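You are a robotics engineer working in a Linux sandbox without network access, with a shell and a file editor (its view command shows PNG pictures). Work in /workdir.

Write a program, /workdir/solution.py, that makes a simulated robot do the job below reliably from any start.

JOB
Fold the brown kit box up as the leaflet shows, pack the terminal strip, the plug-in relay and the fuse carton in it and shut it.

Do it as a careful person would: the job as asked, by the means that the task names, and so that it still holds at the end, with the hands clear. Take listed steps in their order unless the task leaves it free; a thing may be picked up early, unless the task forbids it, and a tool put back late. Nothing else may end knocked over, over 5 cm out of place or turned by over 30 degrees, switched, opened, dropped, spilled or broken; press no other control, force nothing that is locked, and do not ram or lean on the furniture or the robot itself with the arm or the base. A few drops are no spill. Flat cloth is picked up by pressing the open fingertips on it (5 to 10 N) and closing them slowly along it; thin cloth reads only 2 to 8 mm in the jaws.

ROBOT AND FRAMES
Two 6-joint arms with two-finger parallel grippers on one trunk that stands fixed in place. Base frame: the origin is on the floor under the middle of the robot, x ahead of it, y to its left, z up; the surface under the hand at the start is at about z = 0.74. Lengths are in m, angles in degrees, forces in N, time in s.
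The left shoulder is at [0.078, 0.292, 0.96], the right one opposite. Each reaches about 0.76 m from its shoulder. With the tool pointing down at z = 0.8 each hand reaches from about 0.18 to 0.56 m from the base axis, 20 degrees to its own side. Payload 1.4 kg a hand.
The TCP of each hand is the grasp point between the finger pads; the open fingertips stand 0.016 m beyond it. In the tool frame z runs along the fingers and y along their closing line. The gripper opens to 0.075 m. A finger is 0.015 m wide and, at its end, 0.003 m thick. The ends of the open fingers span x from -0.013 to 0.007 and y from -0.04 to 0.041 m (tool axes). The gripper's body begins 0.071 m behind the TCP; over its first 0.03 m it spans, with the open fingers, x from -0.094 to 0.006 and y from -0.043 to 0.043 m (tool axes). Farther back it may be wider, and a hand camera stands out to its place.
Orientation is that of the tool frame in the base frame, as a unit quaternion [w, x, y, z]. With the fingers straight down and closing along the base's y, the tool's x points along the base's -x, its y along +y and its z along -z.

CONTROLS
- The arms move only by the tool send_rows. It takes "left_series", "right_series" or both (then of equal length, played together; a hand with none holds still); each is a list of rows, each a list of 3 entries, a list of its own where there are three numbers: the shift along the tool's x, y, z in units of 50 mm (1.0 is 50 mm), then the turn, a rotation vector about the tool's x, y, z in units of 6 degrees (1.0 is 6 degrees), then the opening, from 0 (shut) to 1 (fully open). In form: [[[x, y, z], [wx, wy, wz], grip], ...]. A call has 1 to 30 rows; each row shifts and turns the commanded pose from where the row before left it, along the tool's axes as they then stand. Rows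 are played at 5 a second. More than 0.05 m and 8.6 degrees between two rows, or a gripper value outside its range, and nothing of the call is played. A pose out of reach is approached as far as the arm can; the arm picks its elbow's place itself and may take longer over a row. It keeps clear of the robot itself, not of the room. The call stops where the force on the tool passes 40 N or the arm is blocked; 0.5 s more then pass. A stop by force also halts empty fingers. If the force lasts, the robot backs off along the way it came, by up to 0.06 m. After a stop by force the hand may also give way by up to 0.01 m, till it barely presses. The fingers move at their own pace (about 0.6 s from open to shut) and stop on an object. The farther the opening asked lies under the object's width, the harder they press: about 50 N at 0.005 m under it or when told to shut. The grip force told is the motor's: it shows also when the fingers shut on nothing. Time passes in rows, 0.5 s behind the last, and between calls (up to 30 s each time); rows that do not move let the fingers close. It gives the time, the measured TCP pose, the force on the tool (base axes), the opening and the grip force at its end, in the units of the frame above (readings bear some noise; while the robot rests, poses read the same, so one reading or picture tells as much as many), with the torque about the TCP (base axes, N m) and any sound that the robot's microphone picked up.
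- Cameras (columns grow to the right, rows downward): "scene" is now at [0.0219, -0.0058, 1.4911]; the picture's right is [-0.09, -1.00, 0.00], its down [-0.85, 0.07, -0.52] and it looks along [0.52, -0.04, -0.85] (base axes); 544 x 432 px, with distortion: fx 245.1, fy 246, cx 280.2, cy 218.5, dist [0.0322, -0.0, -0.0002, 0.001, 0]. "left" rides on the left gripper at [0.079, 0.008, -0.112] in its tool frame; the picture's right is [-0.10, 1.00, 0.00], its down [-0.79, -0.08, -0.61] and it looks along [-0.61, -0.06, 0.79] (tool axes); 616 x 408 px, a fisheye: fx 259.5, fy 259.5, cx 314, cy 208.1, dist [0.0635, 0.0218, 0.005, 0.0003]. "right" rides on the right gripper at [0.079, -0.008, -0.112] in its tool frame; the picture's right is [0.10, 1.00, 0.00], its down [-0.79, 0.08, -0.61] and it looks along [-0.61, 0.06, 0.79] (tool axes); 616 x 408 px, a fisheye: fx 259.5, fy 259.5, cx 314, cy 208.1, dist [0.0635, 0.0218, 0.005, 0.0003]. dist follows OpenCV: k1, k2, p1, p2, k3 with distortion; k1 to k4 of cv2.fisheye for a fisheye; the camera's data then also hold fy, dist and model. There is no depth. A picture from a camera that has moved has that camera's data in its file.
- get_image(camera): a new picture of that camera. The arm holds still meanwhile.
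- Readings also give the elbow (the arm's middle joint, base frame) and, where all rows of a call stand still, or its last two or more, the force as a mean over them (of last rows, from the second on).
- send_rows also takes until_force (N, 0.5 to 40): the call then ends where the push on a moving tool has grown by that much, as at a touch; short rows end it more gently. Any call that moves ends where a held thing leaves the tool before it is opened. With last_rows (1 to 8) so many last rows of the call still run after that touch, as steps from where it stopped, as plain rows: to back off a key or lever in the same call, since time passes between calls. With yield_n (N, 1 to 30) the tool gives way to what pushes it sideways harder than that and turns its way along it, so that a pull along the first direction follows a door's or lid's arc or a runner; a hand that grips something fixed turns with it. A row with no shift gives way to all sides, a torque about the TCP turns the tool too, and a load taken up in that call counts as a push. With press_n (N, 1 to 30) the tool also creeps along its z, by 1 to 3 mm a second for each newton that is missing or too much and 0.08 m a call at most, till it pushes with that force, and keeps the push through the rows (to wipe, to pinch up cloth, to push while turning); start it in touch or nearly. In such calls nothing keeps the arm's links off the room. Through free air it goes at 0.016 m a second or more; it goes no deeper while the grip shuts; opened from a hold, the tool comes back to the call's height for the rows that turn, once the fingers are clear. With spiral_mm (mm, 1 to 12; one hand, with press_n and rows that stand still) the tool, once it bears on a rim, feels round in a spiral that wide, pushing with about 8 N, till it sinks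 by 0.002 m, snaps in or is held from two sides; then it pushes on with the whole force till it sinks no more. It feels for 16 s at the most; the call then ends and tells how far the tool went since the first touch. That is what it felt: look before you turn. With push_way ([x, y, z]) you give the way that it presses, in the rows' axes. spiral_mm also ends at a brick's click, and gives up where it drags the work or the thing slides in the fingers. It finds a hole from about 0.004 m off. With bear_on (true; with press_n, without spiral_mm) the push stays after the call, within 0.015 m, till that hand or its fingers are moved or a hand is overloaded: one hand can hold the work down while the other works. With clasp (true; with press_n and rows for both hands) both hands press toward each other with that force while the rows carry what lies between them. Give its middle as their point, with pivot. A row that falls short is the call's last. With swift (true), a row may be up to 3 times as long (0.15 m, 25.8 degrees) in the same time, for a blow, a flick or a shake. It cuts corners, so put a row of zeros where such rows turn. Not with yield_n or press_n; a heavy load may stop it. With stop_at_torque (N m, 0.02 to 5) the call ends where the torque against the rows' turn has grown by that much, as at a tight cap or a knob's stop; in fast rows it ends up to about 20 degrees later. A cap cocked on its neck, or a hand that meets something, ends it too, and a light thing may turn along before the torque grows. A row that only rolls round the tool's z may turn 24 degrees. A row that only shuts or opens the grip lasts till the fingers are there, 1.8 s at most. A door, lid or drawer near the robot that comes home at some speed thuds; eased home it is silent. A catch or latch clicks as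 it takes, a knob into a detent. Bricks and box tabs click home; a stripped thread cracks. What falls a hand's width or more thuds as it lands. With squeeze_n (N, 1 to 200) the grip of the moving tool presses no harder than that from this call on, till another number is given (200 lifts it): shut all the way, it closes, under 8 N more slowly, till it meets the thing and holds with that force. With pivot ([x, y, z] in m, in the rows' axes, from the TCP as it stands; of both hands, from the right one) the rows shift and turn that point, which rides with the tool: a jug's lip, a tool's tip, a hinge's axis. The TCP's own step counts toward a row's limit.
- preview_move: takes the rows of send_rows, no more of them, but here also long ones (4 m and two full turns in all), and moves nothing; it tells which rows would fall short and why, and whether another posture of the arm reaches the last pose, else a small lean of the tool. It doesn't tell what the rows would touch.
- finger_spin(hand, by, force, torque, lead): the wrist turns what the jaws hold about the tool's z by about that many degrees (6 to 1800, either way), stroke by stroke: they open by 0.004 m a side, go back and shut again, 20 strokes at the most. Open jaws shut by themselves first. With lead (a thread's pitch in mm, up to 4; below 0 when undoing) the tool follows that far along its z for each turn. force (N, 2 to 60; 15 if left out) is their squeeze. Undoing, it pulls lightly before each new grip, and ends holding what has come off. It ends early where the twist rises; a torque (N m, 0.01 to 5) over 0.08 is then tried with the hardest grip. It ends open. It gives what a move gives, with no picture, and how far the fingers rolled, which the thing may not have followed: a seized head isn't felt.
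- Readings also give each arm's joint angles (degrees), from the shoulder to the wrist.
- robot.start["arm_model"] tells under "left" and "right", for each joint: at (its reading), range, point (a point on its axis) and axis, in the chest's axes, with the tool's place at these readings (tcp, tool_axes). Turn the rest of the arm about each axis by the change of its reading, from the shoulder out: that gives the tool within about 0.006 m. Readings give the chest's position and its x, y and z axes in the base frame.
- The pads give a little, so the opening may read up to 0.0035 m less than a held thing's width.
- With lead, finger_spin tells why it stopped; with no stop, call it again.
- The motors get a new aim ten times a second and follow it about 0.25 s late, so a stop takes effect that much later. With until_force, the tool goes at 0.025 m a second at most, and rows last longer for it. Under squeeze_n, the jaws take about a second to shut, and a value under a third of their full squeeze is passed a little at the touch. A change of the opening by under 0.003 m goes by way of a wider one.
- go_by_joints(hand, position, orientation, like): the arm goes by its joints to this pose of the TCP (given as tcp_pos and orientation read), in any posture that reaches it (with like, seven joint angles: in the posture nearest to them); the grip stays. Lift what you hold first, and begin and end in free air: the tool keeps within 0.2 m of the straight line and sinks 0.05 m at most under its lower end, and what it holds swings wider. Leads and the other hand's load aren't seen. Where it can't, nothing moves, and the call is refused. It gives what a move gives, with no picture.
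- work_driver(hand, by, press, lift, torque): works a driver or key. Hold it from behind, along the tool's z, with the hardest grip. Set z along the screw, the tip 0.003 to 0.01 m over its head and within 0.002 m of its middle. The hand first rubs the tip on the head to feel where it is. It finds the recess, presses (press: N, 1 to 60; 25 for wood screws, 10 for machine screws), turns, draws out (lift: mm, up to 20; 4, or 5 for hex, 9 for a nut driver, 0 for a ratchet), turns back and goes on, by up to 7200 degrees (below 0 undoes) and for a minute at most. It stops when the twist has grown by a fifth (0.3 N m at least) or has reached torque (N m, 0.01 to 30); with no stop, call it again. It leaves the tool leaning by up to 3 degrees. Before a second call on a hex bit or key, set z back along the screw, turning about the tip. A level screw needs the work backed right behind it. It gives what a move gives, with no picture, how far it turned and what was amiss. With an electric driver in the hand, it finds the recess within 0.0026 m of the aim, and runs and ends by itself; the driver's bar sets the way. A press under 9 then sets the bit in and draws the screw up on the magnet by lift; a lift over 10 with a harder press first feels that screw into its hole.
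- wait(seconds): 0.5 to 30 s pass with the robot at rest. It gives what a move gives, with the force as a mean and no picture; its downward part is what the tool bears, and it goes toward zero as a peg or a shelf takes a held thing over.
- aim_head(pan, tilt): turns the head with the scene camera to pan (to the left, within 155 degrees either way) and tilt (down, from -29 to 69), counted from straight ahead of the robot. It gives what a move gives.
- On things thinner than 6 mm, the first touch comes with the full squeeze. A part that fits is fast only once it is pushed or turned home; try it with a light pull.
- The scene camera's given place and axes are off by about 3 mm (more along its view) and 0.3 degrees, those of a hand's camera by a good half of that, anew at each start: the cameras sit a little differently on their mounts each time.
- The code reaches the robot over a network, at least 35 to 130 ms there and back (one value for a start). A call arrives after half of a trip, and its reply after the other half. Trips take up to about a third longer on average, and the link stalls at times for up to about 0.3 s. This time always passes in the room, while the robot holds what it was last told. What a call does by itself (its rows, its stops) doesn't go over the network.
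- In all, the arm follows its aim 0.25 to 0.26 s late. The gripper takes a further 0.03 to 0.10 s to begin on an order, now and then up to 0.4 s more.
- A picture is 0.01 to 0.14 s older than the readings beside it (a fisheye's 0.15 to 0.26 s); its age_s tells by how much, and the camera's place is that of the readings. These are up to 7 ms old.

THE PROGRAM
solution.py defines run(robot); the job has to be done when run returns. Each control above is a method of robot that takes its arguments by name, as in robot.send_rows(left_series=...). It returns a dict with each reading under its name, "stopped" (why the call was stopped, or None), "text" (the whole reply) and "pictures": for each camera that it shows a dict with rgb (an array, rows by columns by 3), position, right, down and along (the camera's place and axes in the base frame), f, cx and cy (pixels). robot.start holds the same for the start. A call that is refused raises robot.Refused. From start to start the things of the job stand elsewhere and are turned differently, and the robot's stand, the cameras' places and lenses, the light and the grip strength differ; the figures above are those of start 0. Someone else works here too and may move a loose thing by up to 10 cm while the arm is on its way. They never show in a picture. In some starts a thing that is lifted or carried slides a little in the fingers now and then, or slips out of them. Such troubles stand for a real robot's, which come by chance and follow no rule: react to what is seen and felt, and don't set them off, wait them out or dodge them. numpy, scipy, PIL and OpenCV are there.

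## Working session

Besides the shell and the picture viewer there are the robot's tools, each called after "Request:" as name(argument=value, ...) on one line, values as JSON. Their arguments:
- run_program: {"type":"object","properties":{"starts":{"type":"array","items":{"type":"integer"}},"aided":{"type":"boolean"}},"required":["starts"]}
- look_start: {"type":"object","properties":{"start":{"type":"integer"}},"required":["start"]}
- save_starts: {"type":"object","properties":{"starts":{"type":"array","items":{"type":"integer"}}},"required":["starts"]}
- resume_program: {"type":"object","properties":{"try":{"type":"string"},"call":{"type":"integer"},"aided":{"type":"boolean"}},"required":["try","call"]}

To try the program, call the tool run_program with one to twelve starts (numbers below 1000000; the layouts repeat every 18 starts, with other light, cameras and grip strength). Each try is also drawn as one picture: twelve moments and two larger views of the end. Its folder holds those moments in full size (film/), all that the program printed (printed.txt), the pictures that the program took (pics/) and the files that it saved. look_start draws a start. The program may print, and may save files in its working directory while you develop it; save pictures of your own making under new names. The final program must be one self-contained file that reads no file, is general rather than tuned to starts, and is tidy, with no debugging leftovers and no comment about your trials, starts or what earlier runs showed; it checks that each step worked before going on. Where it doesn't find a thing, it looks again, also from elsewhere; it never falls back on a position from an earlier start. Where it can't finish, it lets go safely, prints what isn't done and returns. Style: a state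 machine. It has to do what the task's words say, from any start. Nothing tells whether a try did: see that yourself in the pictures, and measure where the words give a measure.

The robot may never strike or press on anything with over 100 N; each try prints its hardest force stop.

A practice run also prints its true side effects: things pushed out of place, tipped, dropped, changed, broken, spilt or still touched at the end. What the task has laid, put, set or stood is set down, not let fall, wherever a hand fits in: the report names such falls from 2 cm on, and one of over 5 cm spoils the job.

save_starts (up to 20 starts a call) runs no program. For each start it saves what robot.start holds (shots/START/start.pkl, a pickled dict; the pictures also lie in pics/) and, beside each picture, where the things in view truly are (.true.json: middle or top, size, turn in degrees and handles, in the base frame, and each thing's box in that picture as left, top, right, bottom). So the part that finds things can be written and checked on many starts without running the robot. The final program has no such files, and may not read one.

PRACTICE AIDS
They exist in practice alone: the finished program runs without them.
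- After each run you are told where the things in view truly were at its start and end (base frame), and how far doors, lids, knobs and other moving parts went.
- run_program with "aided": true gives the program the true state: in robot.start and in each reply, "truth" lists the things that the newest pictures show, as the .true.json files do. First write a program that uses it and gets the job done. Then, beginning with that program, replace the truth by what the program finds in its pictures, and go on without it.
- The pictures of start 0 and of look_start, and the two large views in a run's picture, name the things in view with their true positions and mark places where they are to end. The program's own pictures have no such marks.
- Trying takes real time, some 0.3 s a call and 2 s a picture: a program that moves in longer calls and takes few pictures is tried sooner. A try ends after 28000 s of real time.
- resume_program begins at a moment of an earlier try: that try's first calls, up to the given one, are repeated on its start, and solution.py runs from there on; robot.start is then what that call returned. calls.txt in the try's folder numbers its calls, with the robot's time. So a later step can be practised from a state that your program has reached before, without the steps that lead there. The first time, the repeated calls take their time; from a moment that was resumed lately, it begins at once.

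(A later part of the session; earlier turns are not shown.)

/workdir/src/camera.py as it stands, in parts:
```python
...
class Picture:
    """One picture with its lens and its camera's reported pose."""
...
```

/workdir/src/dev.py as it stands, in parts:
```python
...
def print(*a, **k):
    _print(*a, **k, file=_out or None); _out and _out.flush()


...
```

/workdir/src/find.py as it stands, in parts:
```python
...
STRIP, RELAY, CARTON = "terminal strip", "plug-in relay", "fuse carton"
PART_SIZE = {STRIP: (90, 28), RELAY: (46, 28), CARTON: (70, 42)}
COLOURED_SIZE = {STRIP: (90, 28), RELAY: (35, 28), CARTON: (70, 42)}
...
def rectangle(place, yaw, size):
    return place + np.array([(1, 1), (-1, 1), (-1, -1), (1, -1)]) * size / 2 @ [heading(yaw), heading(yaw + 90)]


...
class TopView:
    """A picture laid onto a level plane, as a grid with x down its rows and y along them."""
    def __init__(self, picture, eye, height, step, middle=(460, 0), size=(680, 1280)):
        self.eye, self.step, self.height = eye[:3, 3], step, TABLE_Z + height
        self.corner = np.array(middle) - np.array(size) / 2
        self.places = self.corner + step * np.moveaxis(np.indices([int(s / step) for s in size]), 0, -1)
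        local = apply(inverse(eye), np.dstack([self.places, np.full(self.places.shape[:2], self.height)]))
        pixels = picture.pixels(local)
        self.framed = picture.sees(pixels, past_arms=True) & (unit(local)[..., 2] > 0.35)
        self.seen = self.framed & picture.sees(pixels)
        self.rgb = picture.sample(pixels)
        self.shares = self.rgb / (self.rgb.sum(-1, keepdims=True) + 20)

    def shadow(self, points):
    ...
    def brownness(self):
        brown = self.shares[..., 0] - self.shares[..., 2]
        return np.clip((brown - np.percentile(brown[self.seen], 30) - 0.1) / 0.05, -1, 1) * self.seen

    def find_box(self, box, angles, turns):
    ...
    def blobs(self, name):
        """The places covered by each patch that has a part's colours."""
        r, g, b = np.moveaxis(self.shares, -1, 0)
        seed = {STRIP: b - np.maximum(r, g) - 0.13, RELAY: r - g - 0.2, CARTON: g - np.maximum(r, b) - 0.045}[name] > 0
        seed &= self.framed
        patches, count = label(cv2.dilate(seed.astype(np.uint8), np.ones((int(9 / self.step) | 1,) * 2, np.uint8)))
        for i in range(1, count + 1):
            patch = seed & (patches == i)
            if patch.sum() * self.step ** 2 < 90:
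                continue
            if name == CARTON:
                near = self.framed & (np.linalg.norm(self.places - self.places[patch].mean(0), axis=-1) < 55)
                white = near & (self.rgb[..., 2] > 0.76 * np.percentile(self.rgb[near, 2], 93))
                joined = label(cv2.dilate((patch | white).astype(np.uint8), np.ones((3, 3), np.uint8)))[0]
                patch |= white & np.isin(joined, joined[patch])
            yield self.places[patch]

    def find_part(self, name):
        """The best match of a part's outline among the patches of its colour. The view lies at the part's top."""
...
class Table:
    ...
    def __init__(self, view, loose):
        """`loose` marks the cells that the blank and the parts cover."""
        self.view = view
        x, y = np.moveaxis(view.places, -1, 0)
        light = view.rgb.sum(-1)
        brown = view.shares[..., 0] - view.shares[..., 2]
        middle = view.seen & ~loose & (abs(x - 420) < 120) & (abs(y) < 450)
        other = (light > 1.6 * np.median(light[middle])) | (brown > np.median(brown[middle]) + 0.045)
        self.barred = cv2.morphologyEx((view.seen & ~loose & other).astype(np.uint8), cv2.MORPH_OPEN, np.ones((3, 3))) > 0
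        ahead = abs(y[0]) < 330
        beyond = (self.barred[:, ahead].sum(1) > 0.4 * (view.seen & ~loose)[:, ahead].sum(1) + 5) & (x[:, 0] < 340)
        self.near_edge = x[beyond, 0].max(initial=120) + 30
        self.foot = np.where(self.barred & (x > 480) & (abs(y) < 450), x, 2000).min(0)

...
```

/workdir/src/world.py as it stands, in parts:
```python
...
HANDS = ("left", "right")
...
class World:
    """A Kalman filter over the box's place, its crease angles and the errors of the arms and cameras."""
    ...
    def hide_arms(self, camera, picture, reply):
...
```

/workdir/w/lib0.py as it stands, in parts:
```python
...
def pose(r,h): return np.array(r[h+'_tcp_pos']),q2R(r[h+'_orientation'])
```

```bash
cd /workdir; cat src/dev.py; cat w/tools.py w/chk.py w/pr.sh w/zoom.py
```

```text
# ---- development helpers (not part of the final program)
import pickle, time
np.set_printoptions(suppress=True, linewidth=200, precision=1)
DOWN = np.diag([-1., 1, -1])
TN = {"front": "front wall", "top": "wall top", "inner": "inner wall", "back": "back wall", "lid": "lid", "flap": "lid flap"}
for s_, w_ in ((1, "right"), (-1, "left")):
    TN.update({("side", s_): w_ + " side", ("front ear", s_): w_ + " front ear", ("back ear", s_): w_ + " back ear", ("wing", s_): w_ + " lid wing"})
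SH = {n: (n if isinstance(n, str) else ''.join(w[0] for w in n[0].split()) + ('+' if n[1] > 0 else '-')) for n in TN}


class Spy:
    def __init__(self, robot):
        self.r, self.start, self.Refused, self.n, self.truth, self.log = robot, robot.start, robot.Refused, 0, robot.start.get("truth"), []

    def __getattr__(self, name):
        def call(**k):
            out = getattr(self.r, name)(**k)
            self.n += 1
            if out.get("truth"): self.truth = out["truth"]
            if out.get("stopped"): print("   !! call", self.n, "stopped", out["stopped"])
            for line in out.get("text", "").split("\n"):
                if re.search("click|thud|crack|sound|heard|micro", line) and "sound" not in out: print("   !! call", self.n, line[:200])
            for key in out:
                if "out of reach" in key or "sound" in key or "heard" in key: print("   !! call", self.n, key, out[key])
            return out
        return call


def true_state(rig):
    T = {t["name"]: t for t in rig.robot.truth or []}
    return T.get("brown kit box"), {n: T["brown kit box " + m]["now"] for n, m in TN.items() if "brown kit box " + m in T}


TOLD = {}


def tell(rig, label=""):
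    b, a = true_state(rig)
    print(f"#{rig.robot.n} {label} truth", b and (b["centre"], b["yaw"], b["tilt"]), {SH[n]: v for n, v in a.items() if abs(v - TOLD.get(n, 0)) > 0.6})
    TOLD.update({n: v for n, v in a.items() if abs(v - TOLD.get(n, 0)) > 0.6})


def show(rig, hand, label=""):
    T = inverse(rig.world.box()) @ rig.tool(hand)
    print(f"#{rig.robot.n} {label} {hand} tcp(box)", T[:3, 3], "miss", rig.world.box()[:3, :3].T @ rig.miss(hand), "F", rig.world.box()[:3, :3].T @ rig.reply[hand + "_force"],
          "gap", round(rig.reply[hand + "_finger_gap"] * 1000, 1), "q", np.round(np.array(rig.reply[hand + "_joint angles"])[JOINTS]).astype(int))


def snap(rig, cam, label=""):
    rig.robot.get_image(camera=cam); tell(rig, label + " " + cam)


def seed_truth(rig):
    b, a = true_state(rig)
    rig.world.reset(BOX, [b["centre"][0] * 1000, b["centre"][1] * 1000, b["yaw"]], [1, 1, 1])
    for n, v in a.items(): rig.world.expect(n, v)


def tip_pose(B, p, R, tip=(0, 0, FINGER_REACH)):
    return B @ frame(R, np.array(p, float) - R @ np.array(tip, float))


_out = open("log.txt", "w") if "QUIET" not in globals() else None
_print = print
LOG = []


def print(*a, **k):
    _print(*a, **k, file=_out or None); _out and _out.flush()


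_play = Rig.play


def _logged(self, paths, *a, **k):
    _play(self, paths, *a, **k)
    for h in paths:
        LOG.append((h, self.arms[h].command.copy(), {k: v for k, v in self.reply.items() if k.startswith(h)}))
    if _out: pickle.dump(LOG, open("moves.pkl", "wb"))


Rig.play = _logged




CHECKS = {}


def checkpoint(rig, name):
    state = {k: v for k, v in rig.__dict__.items() if k not in ("robot", "reply", "world")}
    state["arms"] = {h: a.__dict__ for h, a in rig.arms.items()}
    CHECKS[name] = pickle.loads(pickle.dumps(dict(n=rig.robot.n, rig=state, world={k: v for k, v in rig.world.__dict__.items() if k != "chains"}, truth=rig.robot.truth,
                                                  start={k: v for k, v in rig.robot.start.items() if k != "pictures"},
                                                  cams={h: {k: (v if k != "rgb" else np.zeros((9, 9, 3), np.uint8)) for k, v in rig.robot.start["pictures"][h].items()} for h in HANDS})))
    pickle.dump(CHECKS, open("checks.pkl", "wb")); print(f"== checkpoint {name} at call {rig.robot.n}")


def begin(robot, cls=None):
    spy = Spy(robot); cls = cls or Rig
    if "RESUME" not in globals(): return cls(spy)
    import base64, zlib
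    c = pickle.loads(zlib.decompress(base64.b64decode(RESUME)))
    spy.start = dict(c["start"], pictures=c["cams"]); spy.n = c["n"]; spy.truth = robot.start.get("truth") or c["truth"]
    rig = cls(spy); [rig.arms[h].__dict__.update(a) for h, a in c["rig"].pop("arms").items()]; rig.__dict__.update(c["rig"]); rig.world.__dict__.update(c["world"])
    rig.reply = robot.start if "left_tcp_pos" in robot.start else spy.wait(seconds=0.5)
    return rig
def fold_pose(hinge,inward,along,x,z,lean,tilt=0,tip=0):
    """hinge point, inward dir, along = direction in which the hand leans by tilt (camera side). lean>0: hand leans inward. tip: offset of the reference fingertip toward inward"""
    zt=-(np.array(inward)*sind(lean)+Z*cosd(lean)); xt=np.array(along,float)
    zt,xt=zt*cosd(tilt)-xt*sind(tilt),xt*cosd(tilt)+zt*sind(tilt)
    R=np.c_[xt,np.cross(zt,xt),zt]; n=np.array(inward)*cosd(lean)-Z*sind(lean)
    return frame(R,np.array(hinge)+x*np.array(inward)+z*Z-n*tip-R@[0,0,16])


def both(rig, goals, pace=25.0, rest=0, **options):
    """goals: {hand: dict(pose, gap, load)}; the hands arrive together"""
    lines = {h: rig.line(h, [g["pose"]], g.get("gap"), g.get("load"), pace) for h, g in goals.items()}
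    n = max(map(len, lines.values())); paths = {}
    for h, g in goals.items():
        arm = rig.arms[h]; l0, l1 = arm.load, lines[h][-1][2]
        if not l0[:3].any(): l0 = np.r_[0, 0, 0, l1[3:]]
        paths[h] = [(blend(arm.aim, g["pose"], (i + 1) / n), lines[h][-1][1], l0 + (l1 - l0) * (i + 1) / n) for i in range(n)]
    rig.play(paths, rest, **options)


def truth_fix(rig, h):
    snap(rig, h); b, a = true_state(rig); w = rig.world
    for n, v in a.items(): w.expect(n, v)
    if b: w.reset(BOX, [b["centre"][0] * 1000, b["centre"][1] * 1000, b["yaw"]], [1, 1, 1])
    rig.look(h)


def guarded(fn):
    def run(robot):
        rig = begin(robot, globals().get("RIG"))
        try: fn(rig, rig.world)
        except Exception:
            import traceback; print(traceback.format_exc()[-900:])
    return run


def drag2(rig, goal, N=6):
    w = rig.world
    def G(B, z, F=np.zeros(3), goal=None):
        out = {}
        for h, v, cs in (("left", -105, -Y), ("right", 206, Y)):
            T = B @ fold_pose((0, v, 0), X, cs, 0, z, 0, 10); T = frame(T[:3, :3] @ turn(Z, 35 * cs[1]), T[:3, 3])
            way = 0 if goal is None else unit(apply(goal, [0, v, 0]) - apply(w.box(), [0, v, 0])) * 0.4 * N
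            out[h] = dict(pose=T, gap=0, load=load_at(F + way))
        return out
    B = w.box()
    for h, g in G(B, 70).items(): rig.by_joints(h, g["pose"])
    rig.look("right", reaches=(24, 16, 12, 8, 5, 3, 3)); print(rig.look("left"), w.x[BOX]); B = w.box()
    both(rig, G(B, 12)); both(rig, G(B, 2), pace=4); both(rig, G(B, CARD, -N * Z))
    both(rig, G(blend(B, goal, .1), CARD, -N * Z, goal), pace=8); both(rig, G(goal, CARD, -N * Z, goal), pace=8); both(rig, G(goal, CARD)); both(rig, G(goal, 70))
    w.reset(BOX, [*goal[:2, 3], np.degrees(np.arctan2(goal[1, 0], goal[0, 0]))], [6, 6, 3]); print(rig.look("scene"), w.x[BOX]); tell(rig, "dragged")


def where(b, h, label=""):
    rig = b.rig; B = rig.world.box(); tip = rig.arms[h].load[3:]
    at = apply(inverse(B) @ rig.tool(h), tip) * b.mirror; aim = apply(inverse(B) @ rig.arms[h].aim, tip) * b.mirror
    print(f"#{rig.robot.n} {label} {h} tip", at, "off", at - aim, "gap", round(rig.gap(h), 1), "q", np.round(rig.joints(h)).astype(int))


def felt(b, h):
    rig = b.rig; arm = rig.arms[h]; ch = rig.world.chains[h]; q = rig.joints(h)
    points, axes, tool = ch.links(q); A = np.cross(axes, apply(tool, arm.load[3:]) - points) / 1000
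    t = (ch.solve(arm.command)[0] - q - 0.45 * arm.way * 0) * STIFFNESS; W = 1 / (STIFFNESS * 0.5)
    return rig.world.box()[:3, :3].T @ np.linalg.lstsq(A * W[:, None], t * W, rcond=None)[0] * b.mirror
import sys,pickle,glob,json,time
QUIET=1
exec(''.join(open(f'/workdir/src/{n}.py').read() for n in ['geom','kin','model','camera','track0','world','rig','bench','dev']))
from scipy.spatial import ConvexHull,cKDTree
S0=pickle.load(open('/workdir/shots/1/start.pkl','rb'))
CH={h:Chain(S0,h) for h in HANDS}
def cloud(parts,step=6):
    out=[]
    for P in parts:
        H=ConvexHull(P)
        for a,b,c in P[H.simplices]:
            n=int(max(np.linalg.norm(a-b),np.linalg.norm(a-c))/step)+1
            i,j=np.indices((n+1,n+1));k=i+j<=n
            out.append(a+np.outer(i[k]/n,b-a)+np.outer(j[k]/n,c-a))
    P=np.vstack(out);_,k=np.unique(np.round(P/(step*.6)),axis=0,return_index=True);return np.vstack([P[k]]+list(parts))
_c={}
CAM2=[box_points((72,102),(-20,20),(-134,-102)),box_points((-14,75),(-12,12),(-119,-107))]
def handcloud(gap):
    g=round(gap)
    if g not in _c:
        parts=hand_parts(g);a=np.linspace(0,2*np.pi,12,endpoint=False)
        parts[1]=np.array([(-44+30*np.cos(t),30*np.sin(t),z) for t in a for z in (-84,-200)])
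        _c[g]=cloud(parts+CAM2+[box_points((-94,-66),(-25,25),(-106,-84))])
    return _c[g]
def between(TL,gl,TR,gr):
    return cKDTree(apply(TL,handcloud(gl))).query(apply(TR,handcloud(gr)))[0].min()
def panel_gaps(T,gap,angles,skip=0):
    P0=handcloud(gap);P=apply(T,P0[P0[:,2]<16.5-skip]);F=panel_frames(angles);out={}
    for n in PANELS:
        Q=apply(inverse(F[n]),P);o=np.array(PANELS[n][3],float);a=o;b=np.roll(o,-1,0)
        t=np.clip(np.einsum('pek,ek->pe',Q[:,None,:2]-a,b-a)/np.sum((b-a)**2,1),0,1)
        d=np.linalg.norm(Q[:,None,:2]-a-t[...,None]*(b-a),axis=2).min(1);d[inside(o,Q)]=0
        out[n]=np.hypot(d,np.maximum(abs(Q[:,2]-1.4)-1.4,0)).min()
    return out
def draw(scenes,file='/workdir/w/m.png',views=((90,0),(0,0),(0,90),(35,30)),size=380,scale=1.0,centre=(0,0,70)):
    rows=[]
    for angles,hands,label in scenes:
        F=panel_frames(angles);polys=[]
        for n in PANELS:
            o=np.array(PANELS[n][3],float);polys.append((apply(F[n],np.c_[o,np.full(len(o),1.4)]),(120,175,215)))
        for (T,gap),col in zip(hands,[(200,120,90),(90,160,90)]):
            for P in hand_parts(gap)+CAM2:
                P=apply(T,P)
                for s in ConvexHull(P).simplices: polys.append((P[s],col))
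        row=[]
        for az,el in views:
            d=np.array([cosd(az)*cosd(el),sind(az)*cosd(el),sind(el)]);r=np.array([-sind(az),cosd(az),0]);u=np.cross(d,r)
            im=np.full((size,size,3),255,np.uint8)
            for P,col in sorted(polys,key=lambda t:t[0].mean(0)@d):
                Q=P-centre;uv=(np.c_[size/2+Q@r*scale,size/2-Q@u*scale]*16).astype(np.int32)
                nn=unit(np.cross(P[1]-P[0],P[-1]-P[0]));sh=.6+.4*abs(nn@unit([.3,.5,.8]))
                cv2.fillPoly(im,[uv],[c*sh for c in col],cv2.LINE_AA,4)
                if col[0]==120: cv2.polylines(im,[uv],True,(0,0,100),1,cv2.LINE_AA,4)
            cv2.putText(im,f'{label} {az},{el}',(3,14),0,.45,(0,0,0));row.append(im)
        rows.append(np.hstack(row))
    cv2.imwrite(file,np.vstack(rows))
D=turn(Z,180)@DOWN
I4=np.eye(4)
def fold_pose(hinge,inward,along,x,z,lean,tilt=0,tip=0):
    """hinge point, inward dir, along = direction in which the hand leans by tilt (camera side). lean>0: hand leans inward. tip: offset of the reference fingertip toward inward"""
    zt=-(np.array(inward)*sind(lean)+Z*cosd(lean)); xt=np.array(along,float)
    zt,xt=zt*cosd(tilt)-xt*sind(tilt),xt*cosd(tilt)+zt*sind(tilt)
    R=np.c_[xt,np.cross(zt,xt),zt]; n=np.array(inward)*cosd(lean)-Z*sind(lean)
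    return frame(R,np.array(hinge)+x*np.array(inward)+z*Z-n*tip-R@[0,0,16])
# dry run: plays an experiment against a stand-in robot and reports joint room, hand clearance and body clearance
import sys,base64,zlib
exec(open('/workdir/w/tools.py').read())
def body_gap(T):
    P=apply(T,np.array([[-37,0,-62],[90,0,-120],[-44,0,-166.]]));r=np.array([76,28,40])
    return (np.hypot(np.maximum(P[:,0]-150,0),np.maximum(P[:,2]-880,0))-r).min()
class Fake:
    def __init__(s): s.n=0
    def __getattr__(s,n): return lambda **k:{}
class Dry:
    reply={"left_force":0,"right_force":0,"left_gripper_force":0,"right_gripper_force":0}
    def __init__(s,box):
        s.world=World(S0); s.world.reset(BOX,box,[1,1,1]); s.robot=Fake()
        s.arms={h:Arm(frame(turn(Z,-sg*60)@DOWN,(330,sg*330,900))) for h,sg in zip(HANDS,(1,-1))}; s.worst={}; s.tag=''
    def note(s,k,v,info):
        k=(s.tag,k)
        if k not in s.worst or v<s.worst[k][0]: s.worst[k]=(v,info)
    joints_for,commands,line,move=Rig.joints_for,Rig.commands,Rig.line,Rig.move
    def joints(s,h): return s.world.chains[h].solve(s.arms[h].aim)[0]
    def play(s,paths,rest=0,**o):
        C={h:s.commands(h,p) for h,p in paths.items()}
        for i in range(max(map(len,paths.values()))):
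            for h,p in paths.items():
                a=s.arms[h]; a.aim,a.gap,a.load=p[min(i,len(p)-1)]; a.command=C[h][min(i,len(p)-1)][0]
                ch=s.world.chains[h]; q,r=ch.solve(a.command); at=apply(inverse(s.world.box())@a.aim,[0,0,16])
                s.note('room '+h[0],min(r,q[2]-35),(np.round(at),np.round(q)));s.note('body '+h[0],body_gap(a.command),np.round(at))
            if i%2==0 or i==len(p)-1:
                L,R=s.arms['left'],s.arms['right']; gl,gr=round(L.gap/15)*15,round(R.gap/15)*15
                s.note('hands',min(between(L.aim,gl,R.aim,gr),between(L.command,gl,R.command,gr)),np.round(at))
    def by_joints(s,h,T): s.arms[h].aim=s.arms[h].command=T; s.arms[h].load=NO_LOAD
    def settle(s,*a,**k): pass
    def look(s,*a,**k): return 1,100
    def tool(s,h): return s.arms[h].aim
    def gap(s,h): return s.arms[h].gap
    def report(s,all=False):
        for (t,k),(v,i) in s.worst.items():
            if all or v<{'r':8,'b':10,"h":66}[k[0]]: _print('  ',t,k,round(v),i)
def where(*a): pass
def felt(*a): pass
def snap(*a): pass
def truth_fix(*a): pass
def print(*a,**k): pass
class Any(dict):
    def get(s,*a): return 90
def true_state(r): return None,Any()
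def checkpoint(rig,n): rig.tag='after '+n
guarded=lambda f:f
if __name__=='__main__':
    exec(open(sys.argv[1]).read())
    for box in eval(sys.argv[2]) if len(sys.argv)>2 else [(400,50,180)]:
        rig=Dry(box); run(rig,rig.world); _print(box); rig.report(len(sys.argv)>3)
#!/bin/bash
d=$(ls -d /workdir/runs/$1* | sort -V | tail -1); cat $d/log.txt $d/printed.txt | grep -v '^  *\(File "[</]\|[~^]\|got\|_play\|self\|raise\)' | sed 's/np.float64//g'
import sys,cv2,numpy as np,glob,os
# zoom.py run x0 y0 x1 y1 scale cols idx-range(list position)
d=sorted(glob.glob(f'/workdir/runs/{sys.argv[1]}*'))[-1];x0,y0,x1,y1=map(int,sys.argv[2:6]);sc=float(sys.argv[6]);cols=int(sys.argv[7])
fs=sorted(glob.glob(d+'/pics/*.png'));sel=[]
for a in sys.argv[8:]: sel+=eval('fs[%s]'%a) if ':' in a else [fs[int(a)]]
ims=[]
for f in sel:
    im=cv2.imread(f)
    if 'scene' not in f: im=cv2.rotate(im,cv2.ROTATE_180)
    im=cv2.resize((255*(im[y0:y1,x0:x1]/255.)**.65).astype(np.uint8),None,fx=sc,fy=sc,interpolation=cv2.INTER_CUBIC)
    cv2.putText(im,os.path.basename(f)[:-4],(5,18),0,0.6,(0,255,255),2);ims.append(im)
while len(ims)%cols: ims.append(ims[0]*0)
cv2.imwrite('/workdir/w/m.png',np.vstack([np.hstack(ims[i:i+cols]) for i in range(0,len(ims),cols)]))
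```

```bash
cd /workdir; cat w/it2.py; python3 - <<'P'
import json,glob
for s in (0,4):
    f=sorted(glob.glob(f'shots/{s}/pics/*scene*.true.json'))[0]
    for t in json.load(open(f)):
        if not t['name'].startswith('brown kit box '): print({k:v for k,v in t.items() if k!='box'})
P
```

```text
import sys,pickle,glob,json,time
exec(''.join(open(f'/workdir/src/{n}.py').read() for n in ['head','geom','kin','model','camera','track0','world','find']))
np.set_printoptions(suppress=True, linewidth=200, precision=1)
ims=[]
for s in range(18):
    st=pickle.load(open(f'shots/{s}/start.pkl','rb')); T={}
    for f in glob.glob(f'shots/{s}/pics/*.true.json'):
        d=json.load(open(f))
        for t in (d if isinstance(d,list) else d['things']): T[t['name']]=t
    w=World(st); p=Picture(st['pictures']['scene']); w.hide_arms('scene',p,st); t0=time.time()
    v=TopView(p,p.pose,0,5); w.reset(BOX,[400,0,0],[1,1,1]); pose,m=v.find_box(w.box(),w.angles(),range(0,360,5)); w.reset(BOX,pose,[6,6,4]); sh=w.track('scene',p,st,(6,4,3,3))
    b=T['brown kit box']; out=f"{s:2d} m {m:.2f} sh {sh:.2f} err {w.x[:2]-np.array(b['centre'][:2])*1000} {wrap(w.x[2]-b['yaw']):.1f} t {time.time()-t0:.1f}"
    v2=TopView(p,p.pose,21,2.5); loose=np.zeros(v.seen.shape,np.uint8)
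    for n in PART_SIZE:
        g=v2.find_part(n); t=T[n]
        out+=' | '+('--' if g.place is None else f"{g.fit:.2f} {np.round(g.place-np.array(t['centre'][:2])*1000)} {wrap(g.yaw-t['yaw'],180):.0f}")
        if g.fit>.3: loose|=np.linalg.norm(v.places-g.place,axis=-1)<60
    q=apply(inverse(w.box()),np.dstack([v.places,v.places[...,0]*0])); loose|=(abs(q[...,0])<150)&(abs(q[...,1]-68)<265)
    tb=Table(v,loose>0); print(out,'edge',tb.near_edge,'foot',tb.foot.min())
    im=v.rgb[...,::-1].copy(); im[tb.barred]=(0,0,255); im[~v.seen]*=.3; ims.append(im[::-1,::-1].astype(np.uint8))
ims+=[ims[0]*0]*2
cv2.imwrite('w/m.png',np.vstack([np.hstack(ims[i:i+4]) for i in range(0,20,4)]))Traceback (most recent call last):
  File "<stdin>", line 5, in <module>
TypeError: string indices must be integers, not 'str'
```

```bash
cd /workdir; cat > w/it3.py <<'P'
import sys,pickle,glob,json,time
exec(''.join(open(f'/workdir/src/{n}.py').read() for n in ['head','geom','kin','model','camera','track0','world','find']))
np.set_printoptions(suppress=True, linewidth=200, precision=2)
rows=[]
for s in range(18):
    st=pickle.load(open(f'shots/{s}/start.pkl','rb')); T={}
    for f in glob.glob(f'shots/{s}/pics/*.true.json'):
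        for t in json.load(open(f))['things']: T[t['name']]=t
    if s==0:
        for t in T.values():
            if not t['name'].startswith('brown kit box '): print(t)
    w=World(st); p=Picture(st['pictures']['scene']); w.hide_arms('scene',p,st)
    row=[]
    for n in PART_SIZE:
        c=np.array(T[n]['centre'][:2])*1000
        v=TopView(p,p.pose,21,1.5,c,(120,120)); im=v.rgb[::-1,::-1,::-1].astype(np.uint8).copy(); cv2.putText(im,str(s),(2,10),0,.35,(0,255,255)); row.append(im)
    rows.append(np.hstack(row))
cv2.imwrite('w/m.png',cv2.resize(np.vstack([np.hstack(rows[i:i+3]) for i in range(0,18,3)]),None,fx=1.5,fy=1.5))
P
python3 w/it3.py
```

```text
{'name': 'brown kit box', 'centre': [0.431, 0.054, 0.741], 'size': [0.183, 0.163, 0.003], 'yaw': -157.0, 'tilt': 0, 'foot_top_z': [0.74, 0.743], 'box': [175, 119, 309, 233]}
{'name': 'terminal strip', 'centre': [0.384, 0.279, 0.75], 'size': [0.09, 0.028, 0.021], 'yaw': -168.0, 'tilt': 0, 'foot_top_z': [0.74, 0.761], 'box': [365, 128, 390, 188]}
{'name': 'plug-in relay', 'centre': [0.653, 0.136, 0.75], 'size': [0.046, 0.028, 0.021], 'yaw': -153.0, 'tilt': 0, 'foot_top_z': [0.74, 0.761], 'box': [291, 265, 312, 285]}
{'name': 'fuse carton', 'centre': [0.504, -0.406, 0.75], 'size': [0.07, 0.042, 0.021], 'yaw': -38.0, 'tilt': 0, 'foot_top_z': [0.74, 0.761]}
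```

View /workdir/w/m.png

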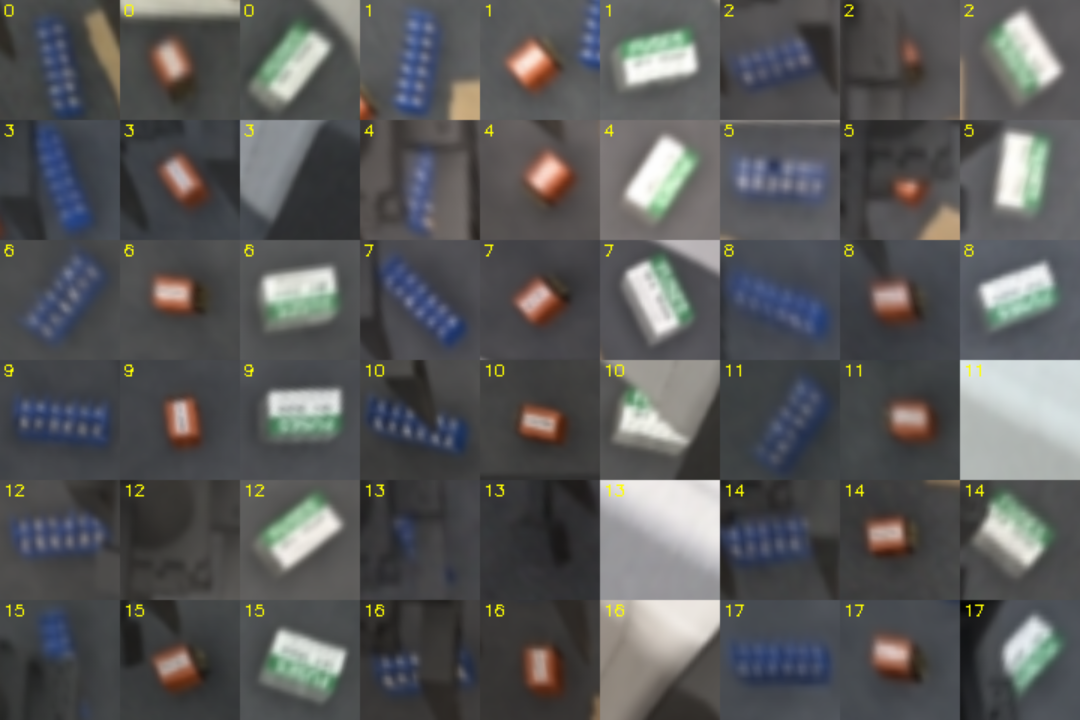

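```bash
cd /workdir; python3 - <<'P'
s=open('src/find.py').read()
s=s.replace("""        self.shares = self.rgb / (self.rgb.sum(-1, keepdims=True) + 20)
""","""        shares = (self.rgb + 7) / (self.rgb.sum(-1, keepdims=True) + 21)
        grey = self.seen & (np.ptp(shares, axis=-1) < 0.11)
        self.tint = shares - (np.median(shares[grey], 0) if grey.any() else 1 / 3)
""")
s=s.replace("""        brown = self.shares[..., 0] - self.shares[..., 2]
        return np.clip((brown - np.percentile(brown[self.seen], 30) - 0.1) / 0.05, -1, 1) * self.seen
""","""        return np.clip((self.tint[..., 0] - self.tint[..., 2] - 0.1) / 0.05, -1, 1) * self.seen
""")
s=s.replace("""        r, g, b = np.moveaxis(self.shares, -1, 0)
        seed = {STRIP: b - np.maximum(r, g) - 0.13, RELAY: r - g - 0.2, CARTON: g - np.maximum(r, b) - 0.045}[name] > 0
""","""        r, g, b = np.moveaxis(self.tint, -1, 0)
        seed = {STRIP: b - np.maximum(r, g) - 0.075, RELAY: r - g - 0.15, CARTON: g - np.maximum(r, b) - 0.04}[name] > 0
""")
s=s.replace("brown = view.shares[..., 0] - view.shares[..., 2]","brown = view.tint[..., 0] - view.tint[..., 2]")
open('src/find.py','w').write(s)
P
python3 w/it2.py
```

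```text
 0 m 0.48 sh 0.95 err [-2.2  5.6] -0.1 t 1.9 | 0.92 [-4.  3.] 0 | 0.09 [-3. 21.] -12 | 0.91 [2. 6.] -1 edge 300.0 foot 630.0
 1 m 0.58 sh 1.00 err [-0.5  2.3] 0.4 t 2.0 | 0.92 [1. 5.] 0 | 0.42 [-10.   4.] 11 | 0.95 [ 6. -1.] 1 edge 150.0 foot 570.0
 2 m 0.56 sh 0.99 err [ 0.9 -1.9] -0.4 t 1.9 | 0.63 [-0.  8.] -11 | -- | 0.95 [ 7. -5.] 0 edge 260.0 foot 605.0
 3 m 0.60 sh 1.00 err [3.8 1.4] -0.4 t 2.1 | 0.91 [6. 1.] -2 | 0.78 [ 2. -1.] -3 | -- edge 150.0 foot 615.0
 4 m 0.60 sh 1.00 err [ 2.6 -2.4] -0.2 t 2.1 | 0.35 [-7.  5.] 29 | 0.36 [ -3. -14.] 12 | 0.91 [ 3. -6.] 0 edge 150.0 foot 595.0
 5 m 0.56 sh 1.00 err [ 6.6 -0.3] 0.2 t 1.9 | 0.13 [18. 18.] -44 | 0.28 [-7. -9.] -27 | 0.94 [ 9. -7.] 3 edge 150.0 foot 630.0
 6 m 0.80 sh 1.00 err [5.9 0.5] -0.6 t 1.8 | 0.86 [ 6. -2.] 5 | 0.23 [-5.  8.] -23 | 0.95 [ 6. -3.] 0 edge 150.0 foot 550.0
 7 m 0.59 sh 1.00 err [ 2.6 -2.1] 0.3 t 1.8 | 0.95 [4. 0.] 0 | 0.36 [-7. -4.] 20 | 0.95 [ 7. -4.] 1 edge 150.0 foot 595.0
 8 m 0.40 sh 1.00 err [3.5 3.3] 0.5 t 1.8 | 0.92 [3. 4.] 0 | 0.32 [-9.  7.] -52 | 0.94 [ 5. -1.] -1 edge 310.0 foot 695.0
 9 m 0.61 sh 0.99 err [ 4. -2.] -0.3 t 1.8 | 0.91 [ 5. -2.] -1 | 0.84 [ 2. -1.] 0 | 0.94 [ 7. -7.] 1 edge 150.0 foot 615.0
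10 m 0.61 sh 1.00 err [0.8 3.8] 0.1 t 1.9 | 0.93 [-1.  7.] -1 | 0.86 [-3.  0.] 0 | 0.53 [ 3. 14.] -24 edge 150.0 foot 515.0
11 m 0.50 sh 1.00 err [ 1.7 -3.5] 0.4 t 2.3 | 0.85 [ -1. -11.] 3 | 0.54 [ -3. -13.] 64 | -- edge 150.0 foot 595.0
12 m 0.51 sh 0.97 err [12.1  0.6] -0.1 t 1.9 | 0.87 [9. 4.] -2 | -- | 0.91 [12. -2.] -1 edge 150.0 foot 555.0
13 m 0.46 sh 1.00 err [3.1 4.3] -0.1 t 1.7 | 0.13 [14. 18.] -2 | -- | -- edge 150.0 foot 645.0
14 m 0.69 sh 1.00 err [7.  9.3] 0.7 t 1.9 | 0.82 [ 4. 18.] 1 | 0.25 [-5. 11.] -54 | 0.88 [14.  0.] 1 edge 265.0 foot 630.0
15 m 0.51 sh 0.95 err [-5.6 -3.2] -0.0 t 1.9 | 0.40 [34.  7.] 1 | 0.42 [-15.  -0.] 20 | 0.92 [-1. -8.] 1 edge 250.0 foot 655.0
16 m 0.63 sh 1.00 err [-0.4 -1.3] -0.2 t 1.8 | 0.39 [-8. 28.] -46 | 0.80 [-8. -0.] 4 | -- edge 150.0 foot 560.0
17 m 0.63 sh 1.00 err [0.7 1.4] -0.3 t 1.9 | 0.86 [4. 1.] -2 | 0.29 [-4.  8.] -42 | 0.77 [  8. -14.] 4 edge 305.0 foot 525.0
```

```bash
cd /workdir; python3 - <<'P'
s=open('src/find.py').read()
s=s.replace("""        seed = {STRIP: b - np.maximum(r, g) - 0.075, RELAY: r - g - 0.15, CARTON: g - np.maximum(r, b) - 0.04}[name] > 0
        seed &= self.framed
""","""        seed = self.framed & {STRIP: b - np.maximum(r, g) > 0.07, RELAY: (r - g > 0.08) & (r - g > g - b + 0.045),
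                              CARTON: g - np.maximum(r, b) > 0.04}[name]
""")
open('src/find.py','w').write(s)
P
python3 w/it2.py | cut -d'|' -f2,3
cat > w/it4.py <<'P'
import sys,pickle,glob,json,time
exec(''.join(open(f'/workdir/src/{n}.py').read() for n in ['head','geom','kin','model','camera','track0','world','find']))
np.set_printoptions(suppress=True, linewidth=200, precision=2)
ims=[]
for s in range(18):
    st=pickle.load(open(f'shots/{s}/start.pkl','rb')); T={}
    for f in glob.glob(f'shots/{s}/pics/*.true.json'):
        for t in json.load(open(f))['things']: T[t['name']]=t
    w=World(st)
    for h in HANDS:
      p=Picture(st['pictures'][h]); w.hide_arms(h,p,st)
      for n in PART_SIZE:
        c=np.array(T[n]['centre'][:2])*1000
        if np.linalg.norm(c-p.pose[:2,3])>300: continue
        v=TopView(p,p.pose,21,1.5,c,(180,180))
        if v.seen[40:80,40:80].mean()<.9: continue
        g=v.find_part(n)
        im=v.rgb[...,::-1].astype(np.uint8).copy()
        if g.place is not None: cv2.polylines(im,[np.round((rectangle(g.place,g.yaw,COLOURED_SIZE[n])-v.corner)/1.5)[:,::-1].astype(np.int32)],True,(0,255,255))
        cv2.putText(im,f'{s}{h[0]} {g.fit:.2f}',(2,10),0,.35,(0,255,255)); ims.append(im)
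while len(ims)%8: ims.append(ims[0]*0)
cv2.imwrite('w/m.png',np.vstack([np.hstack(ims[i:i+8]) for i in range(0,len(ims),8)]))
P
python3 w/it4.py
```

```text
 0.94 [-4.  3.] 0 | 0.91 [ 4. 10.] -90 
 0.93 [1. 5.] 0 | 0.84 [-1. 11.] -13 
 0.67 [0. 8.] -8 | 0.22 [13. -7.] -8 
 0.90 [6. 1.] -2 | 0.83 [5. 1.] -12 
 0.39 [-8.  6.] 26 | 0.83 [ 6. -5.] -15 
 0.17 [17. 21.] -41 | 0.56 [-6. -8.] 63 
 0.89 [ 6. -2.] -1 | 0.91 [ 7. 11.] -86 
 0.92 [4. 1.] 0 | 0.88 [-0.  5.] -4 
 0.92 [3. 3.] 0 | 0.89 [ 2. 10.] 83 
 0.96 [ 6. -1.] -1 | 0.88 [ 3. -1.] -9 
 0.95 [-2.  8.] -1 | 0.87 [-2.  1.] 9 
 0.88 [ -1. -11.] 3 | 0.86 [ 3. -8.] 4 
 0.89 [9. 4.] -2 | -- 
 0.13 [13. 18.] -2 | -- 
 0.84 [ 5. 19.] -2 | 0.88 [ 7. 14.] -3 
 0.40 [34.  7.] 1 | 0.85 [-5.  6.] -7 
 0.39 [-8. 28.] -46 | 0.84 [-6.  1.] -5 
 0.86 [4. 1.] -2 | 0.89 [ 9. 11.] -87 
```

View /workdir/w/m.png

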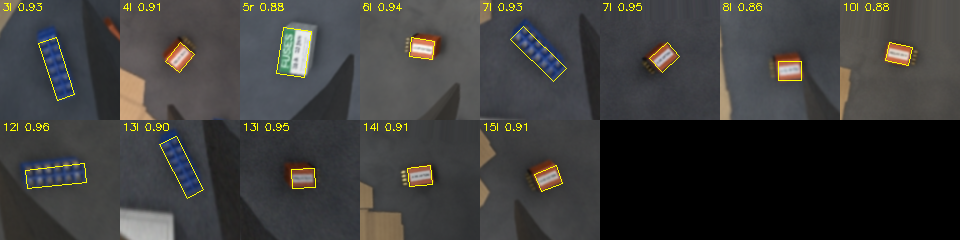

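```bash
cd /workdir; w/pr.sh 059 | cut -c1-210 | tail -32; echo; w/pr.sh 062 | cut -c1-200
```

```text
#559 held left tip [ 21.6 -73.8  52.2] off [ 1.6 -1.8 -0.3] gap 49.6 q [  7  33 116  29  59  93]
#561  right truth ([0.403, 0.051, 0.741], 174.0, 0) {'front': 89.6, 'top': 79.9, 'inner': 99.1, 'flap': 52.4, 's+': 89.3, 'be+': 94.4, 'w+': 95.5, 's-': 89.7, 'be-': 94.6, 'w-': 90.6}
#562 scoop right tip [ 21.8 216.7 161.7] off [-3.2  0.5  0. ] gap 0.0 q [ -1  16 117  39  39   9]
#563  right truth ([0.403, 0.051, 0.742], 174.0, 0) {'lid': 14.4, 'flap': 56.0, 'fe+': 89.6}
#565 swing right tip [ 22.3  31.2 204.3] off [-2.7 -4.   8.3] gap 0.0 q [ 29  20 102  26  53  46]
#566  right truth ([0.403, 0.051, 0.741], 174.0, 0) {'front': 90.4, 'back': 90.7, 'lid': 13.7, 'flap': 57.4}
#569  right truth ([0.403, 0.051, 0.741], 174.0, 0) {'lid': 0.2, 'flap': 52.7}
#572  right truth ([0.403, 0.051, 0.741], 174.0, 0) {'back': 42.7}
#573 upright right tip [26.  77.7 80.5] off [ 1.   0.3 -1. ] gap 0.0 q [ 22  30 122  -3  46  40]
#574  right truth ([0.403, 0.051, 0.741], 174.0, 0) {'back': 90.7, 'lid': 6.9}
#576 wings right tip [26.6 55.9 69.5] off [ 1.6 -0.2  0.3] gap 0.0 q [ 26  32 117   1  53  43]
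#577  right truth ([0.403, 0.051, 0.741], 174.0, 0) {'lid': 50.0}
#579  scene truth ([0.403, 0.051, 0.741], 174.0, 0) {'lid': 51.4}
#581  right truth ([0.403, 0.052, 0.741], 174.0, 0) {'front': 89.5, 'lid': 50.8}
== checkpoint over at call 581
#584  left truth ([0.403, 0.053, 0.741], 174.0, 0) {}
#585 on lid left tip [  9.2 -20.5  90.7] off [-0.8 -1.7  0.9] gap 59.4 q [29 42 78 61 92 25]
#586  left truth ([0.403, 0.05, 0.741], 174.0, 0) {'lid': 69.7}
#588 backstop right tip [10.8 90.9 -3. ] off [ 0.8  2.9 -4. ] gap 0.0 q [ 30  44 100  24  76  38]
#589  left truth ([0.403, 0.05, 0.741], 174.0, 0) {}
== checkpoint stopped at call 589
#590 tuck left tip [  9.2 -68.3  89.1] off [-0.8  5.7 -2.3] gap 59.6 q [26 38 84 54 82 22]
#591  left truth ([0.401, 0.045, 0.742], 174.0, 0) {'back': 87.3, 'lid': 72.1, 'flap': 70.3}
#592 tuck left tip [  9.2 -60.4  79.7] off [-0.8  5.5  0.3] gap 60.2 q [26 38 87 50 78 22]
#593  left truth ([0.402, 0.045, 0.741], 174.0, 0) {'lid': 80.9, 'flap': 66.5}
#594 tuck left tip [  8.4 -62.8  64.3] off [-1.6  6.8  7.9] gap 59.9 q [22 37 93 43 70 19]
#595  left truth ([0.402, 0.045, 0.741], 174.0, 0) {'lid': 87.8, 'flap': 41.9, 'be+': 92.3}
#596 home left tip [  9.6 -32.   55. ] off [-0.4  6.   3.7] gap 75.0 q [22 40 92 45 81 18]
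#597  left truth ([0.402, 0.051, 0.741], 174.0, 0) {'back': 90.6, 'lid': 86.9, 'flap': 22.8}
#601  left truth ([0.405, 0.069, 0.741], 173.0, 0) {'back': 82.4, 'lid': 62.9, 'flap': 37.5, 'be+': 89.0}
#603  left truth ([0.405, 0.069, 0.741], 173.0, 0) {}
== checkpoint tuck at call 603

#587 lowered left tip [ 10.  -38.4  89.5] off [0.  2.9 1.7] gap 0.6 q [21 36 92 46 68 18]
#588  left truth ([0.404, 0.054, 0.741], 174.0, 0) {'front': 89.5, 'top': 80.1, 'inner': 98.9, 'back': 90.7, 'lid': 72.8, 'flap': 52.7, 's+': 89.2, 'fe+': 89.6, 'be+': 94.4, 'w+': 95.4}
#590 lid low right tip [28.3 26.2 65.3] off [ 3.3  2.8 -6.2] gap 0.0 q [ 30  35 112   1  55  47]
#593  left truth ([0.404, 0.054, 0.741], 174.0, 0) {'lid': 73.5}
== checkpoint ready at call 595
#596 pushed left tip [  9.8 -71.9  60.8] off [-0.2  0.1 -1.7] gap 0.3 q [21 38 92 46 79 16]
#596 lid right tip [25.6 26.9 72.8] off [ 0.6  2.8 -0.5] gap 0.0 q [ 30  35 111   1  54  47]
#597  left truth ([0.407, 0.059, 0.741], 174.0, 0) {'lid': 64.7, 'flap': 103.9, 's-': 89.6}
   short -0.1 at 4.2 N
#597 pushed left tip [  9.8 -71.9  60.8] off [-0.2  0.1 -1.7] gap 0.3 q [21 38 92 46 79 16]
#597 lid right tip [25.6 26.9 72.8] off [ 0.6  2.8 -0.5] gap 0.0 q [ 30  35 111   1  54  47]
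#598  left truth ([0.407, 0.059, 0.741], 174.0, 0) {}
== checkpoint pushed at call 598
#599 pushed left tip [  9.2 -73.4  55.5] off [-0.8 -1.4  1.1] gap 0.0 q [20 39 93 45 79 16]
#599 down right tip [26.1 26.3 68.8] off [1.1 5.6 6.3] gap 0.0 q [ 30  36 111   1  54  47]
#600  left truth ([0.407, 0.059, 0.741], 174.0, 0) {'lid': 66.7, 'flap': 102.2}
   short 6.3 at 7.0 N
   short 5.7 at 12.1 N
   short -6.8 at 16.7 N
   short -5.2 at 11.3 N
   short -3.9 at 7.1 N
#605 pushed left tip [  9.5 -71.8  55.1] off [-0.5  0.2  0.6] gap 0.0 q [20 39 93 45 79 16]
#605 down right tip [25.4 25.1 58.2] off [ 0.4  4.8 -2.2] gap 0.0 q [ 31  37 111  -1  55  47]
#606  left truth ([0.407, 0.057, 0.741], 174.0, 0) {'back': 86.8, 'lid': 86.1, 'flap': 95.8, 'be+': 89.3}
#608  left truth ([0.409, 0.091, 0.741], 173.0, 0) {'lid': 83.9, 'flap': 91.5}
#609 home right tip [25.7 21.5 54. ] off [ 0.7  1.9 -0.2] gap 0.0 q [ 31  38 112  -3  55  48]
#610  left truth ([0.409, 0.091, 0.741], 173.0, 0) {}
== checkpoint in at call 610
#612 pressed left tip [  8.4 -48.8  49. ] off [-1.6 -2.3 -5.1] gap 0.6 q [19 40 95 39 69 16]
#613  left truth ([0.408, 0.09, 0.741], 173.0, 0) {'back': 87.6, 'lid': 94.9, 'flap': 84.8, 'w+': 94.5}
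#616  left truth ([0.408, 0.09, 0.741], 173.0, 0) {}
#618  left truth ([0.408, 0.089, 0.741], 173.0, 0) {}
#620  left truth ([0.408, 0.089, 0.741], 173.0, 0) {}
== checkpoint tuck at call 620
```

```bash
cd /workdir; ls runs | tail -32 | tr '\n' ' '; echo; for r in $(ls runs | tail -32); do l=$(grep -c '' runs/$r/log.txt 2>/dev/null); echo -n "$r:$l:$(grep '^==' runs/$r/log.txt | awk '{print $3}' | tr '\n' ',') "; done; echo; grep -l "INNER_V+3" ex/*.py; ls runs/062*
```

```text
031_start1 032_start1 033_start1 034_start1 035_start1 036_start1 037_start1 038_start1 039_start1 040_start1 041_start1 042_start1 043_start1 044_start1 045_start1 046_start1 047_start1 048_start1 049_start1 050_start1 051_start1 052_start1 053_start1 054_start1 055_start1 056_start1 057_start1 058_start1 059_start1 060_start1 061_start1 062_start1 
031_start1:21: 032_start1:22:far,sides, 033_start1:42:prised-1,side-1,prised1,side1, 034_start1:13:c1, 035_start1:13:c1, 036_start1:20: 037_start1:65:at-1,side-1,at1, 038_start1:45:side1,fears,bears,fprise, 039_start1:52:fears,bears,fprise, 040_start1:22:fraise,froll, 041_start1:14:froll, 042_start1:13:over, 043_start1:16: 044_start1:31:over, 045_start1:34:pr,over, 046_start1:52:side-1, 047_start1:88:side-1,side1,mid,fears,bears,fprise,fraise,froll, 048_start1:19:squeezed,froll, 049_start1:66:top,atw,w-1, 050_start1:25: 051_start1:23: 052_start1:14: 053_start1:14: 054_start1:14: 055_start1:39:w-1,w1,flap, 056_start1:28:over,stopped,tuck, 057_start1:28:over,stopped,tuck, 058_start1:40:ears2,over,stopped,tuck, 059_start1:32:over,stopped,tuck, 060_start1:32:pushed,in,tuck, 061_start1:33:pushed,in,tuck, 062_start1:34:ready,pushed,in,tuck, 
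ex/e13.py
calls.txt
checks.pkl
film
film.png
log.txt
moves.pkl
pics
printed.txt
solution.py
```

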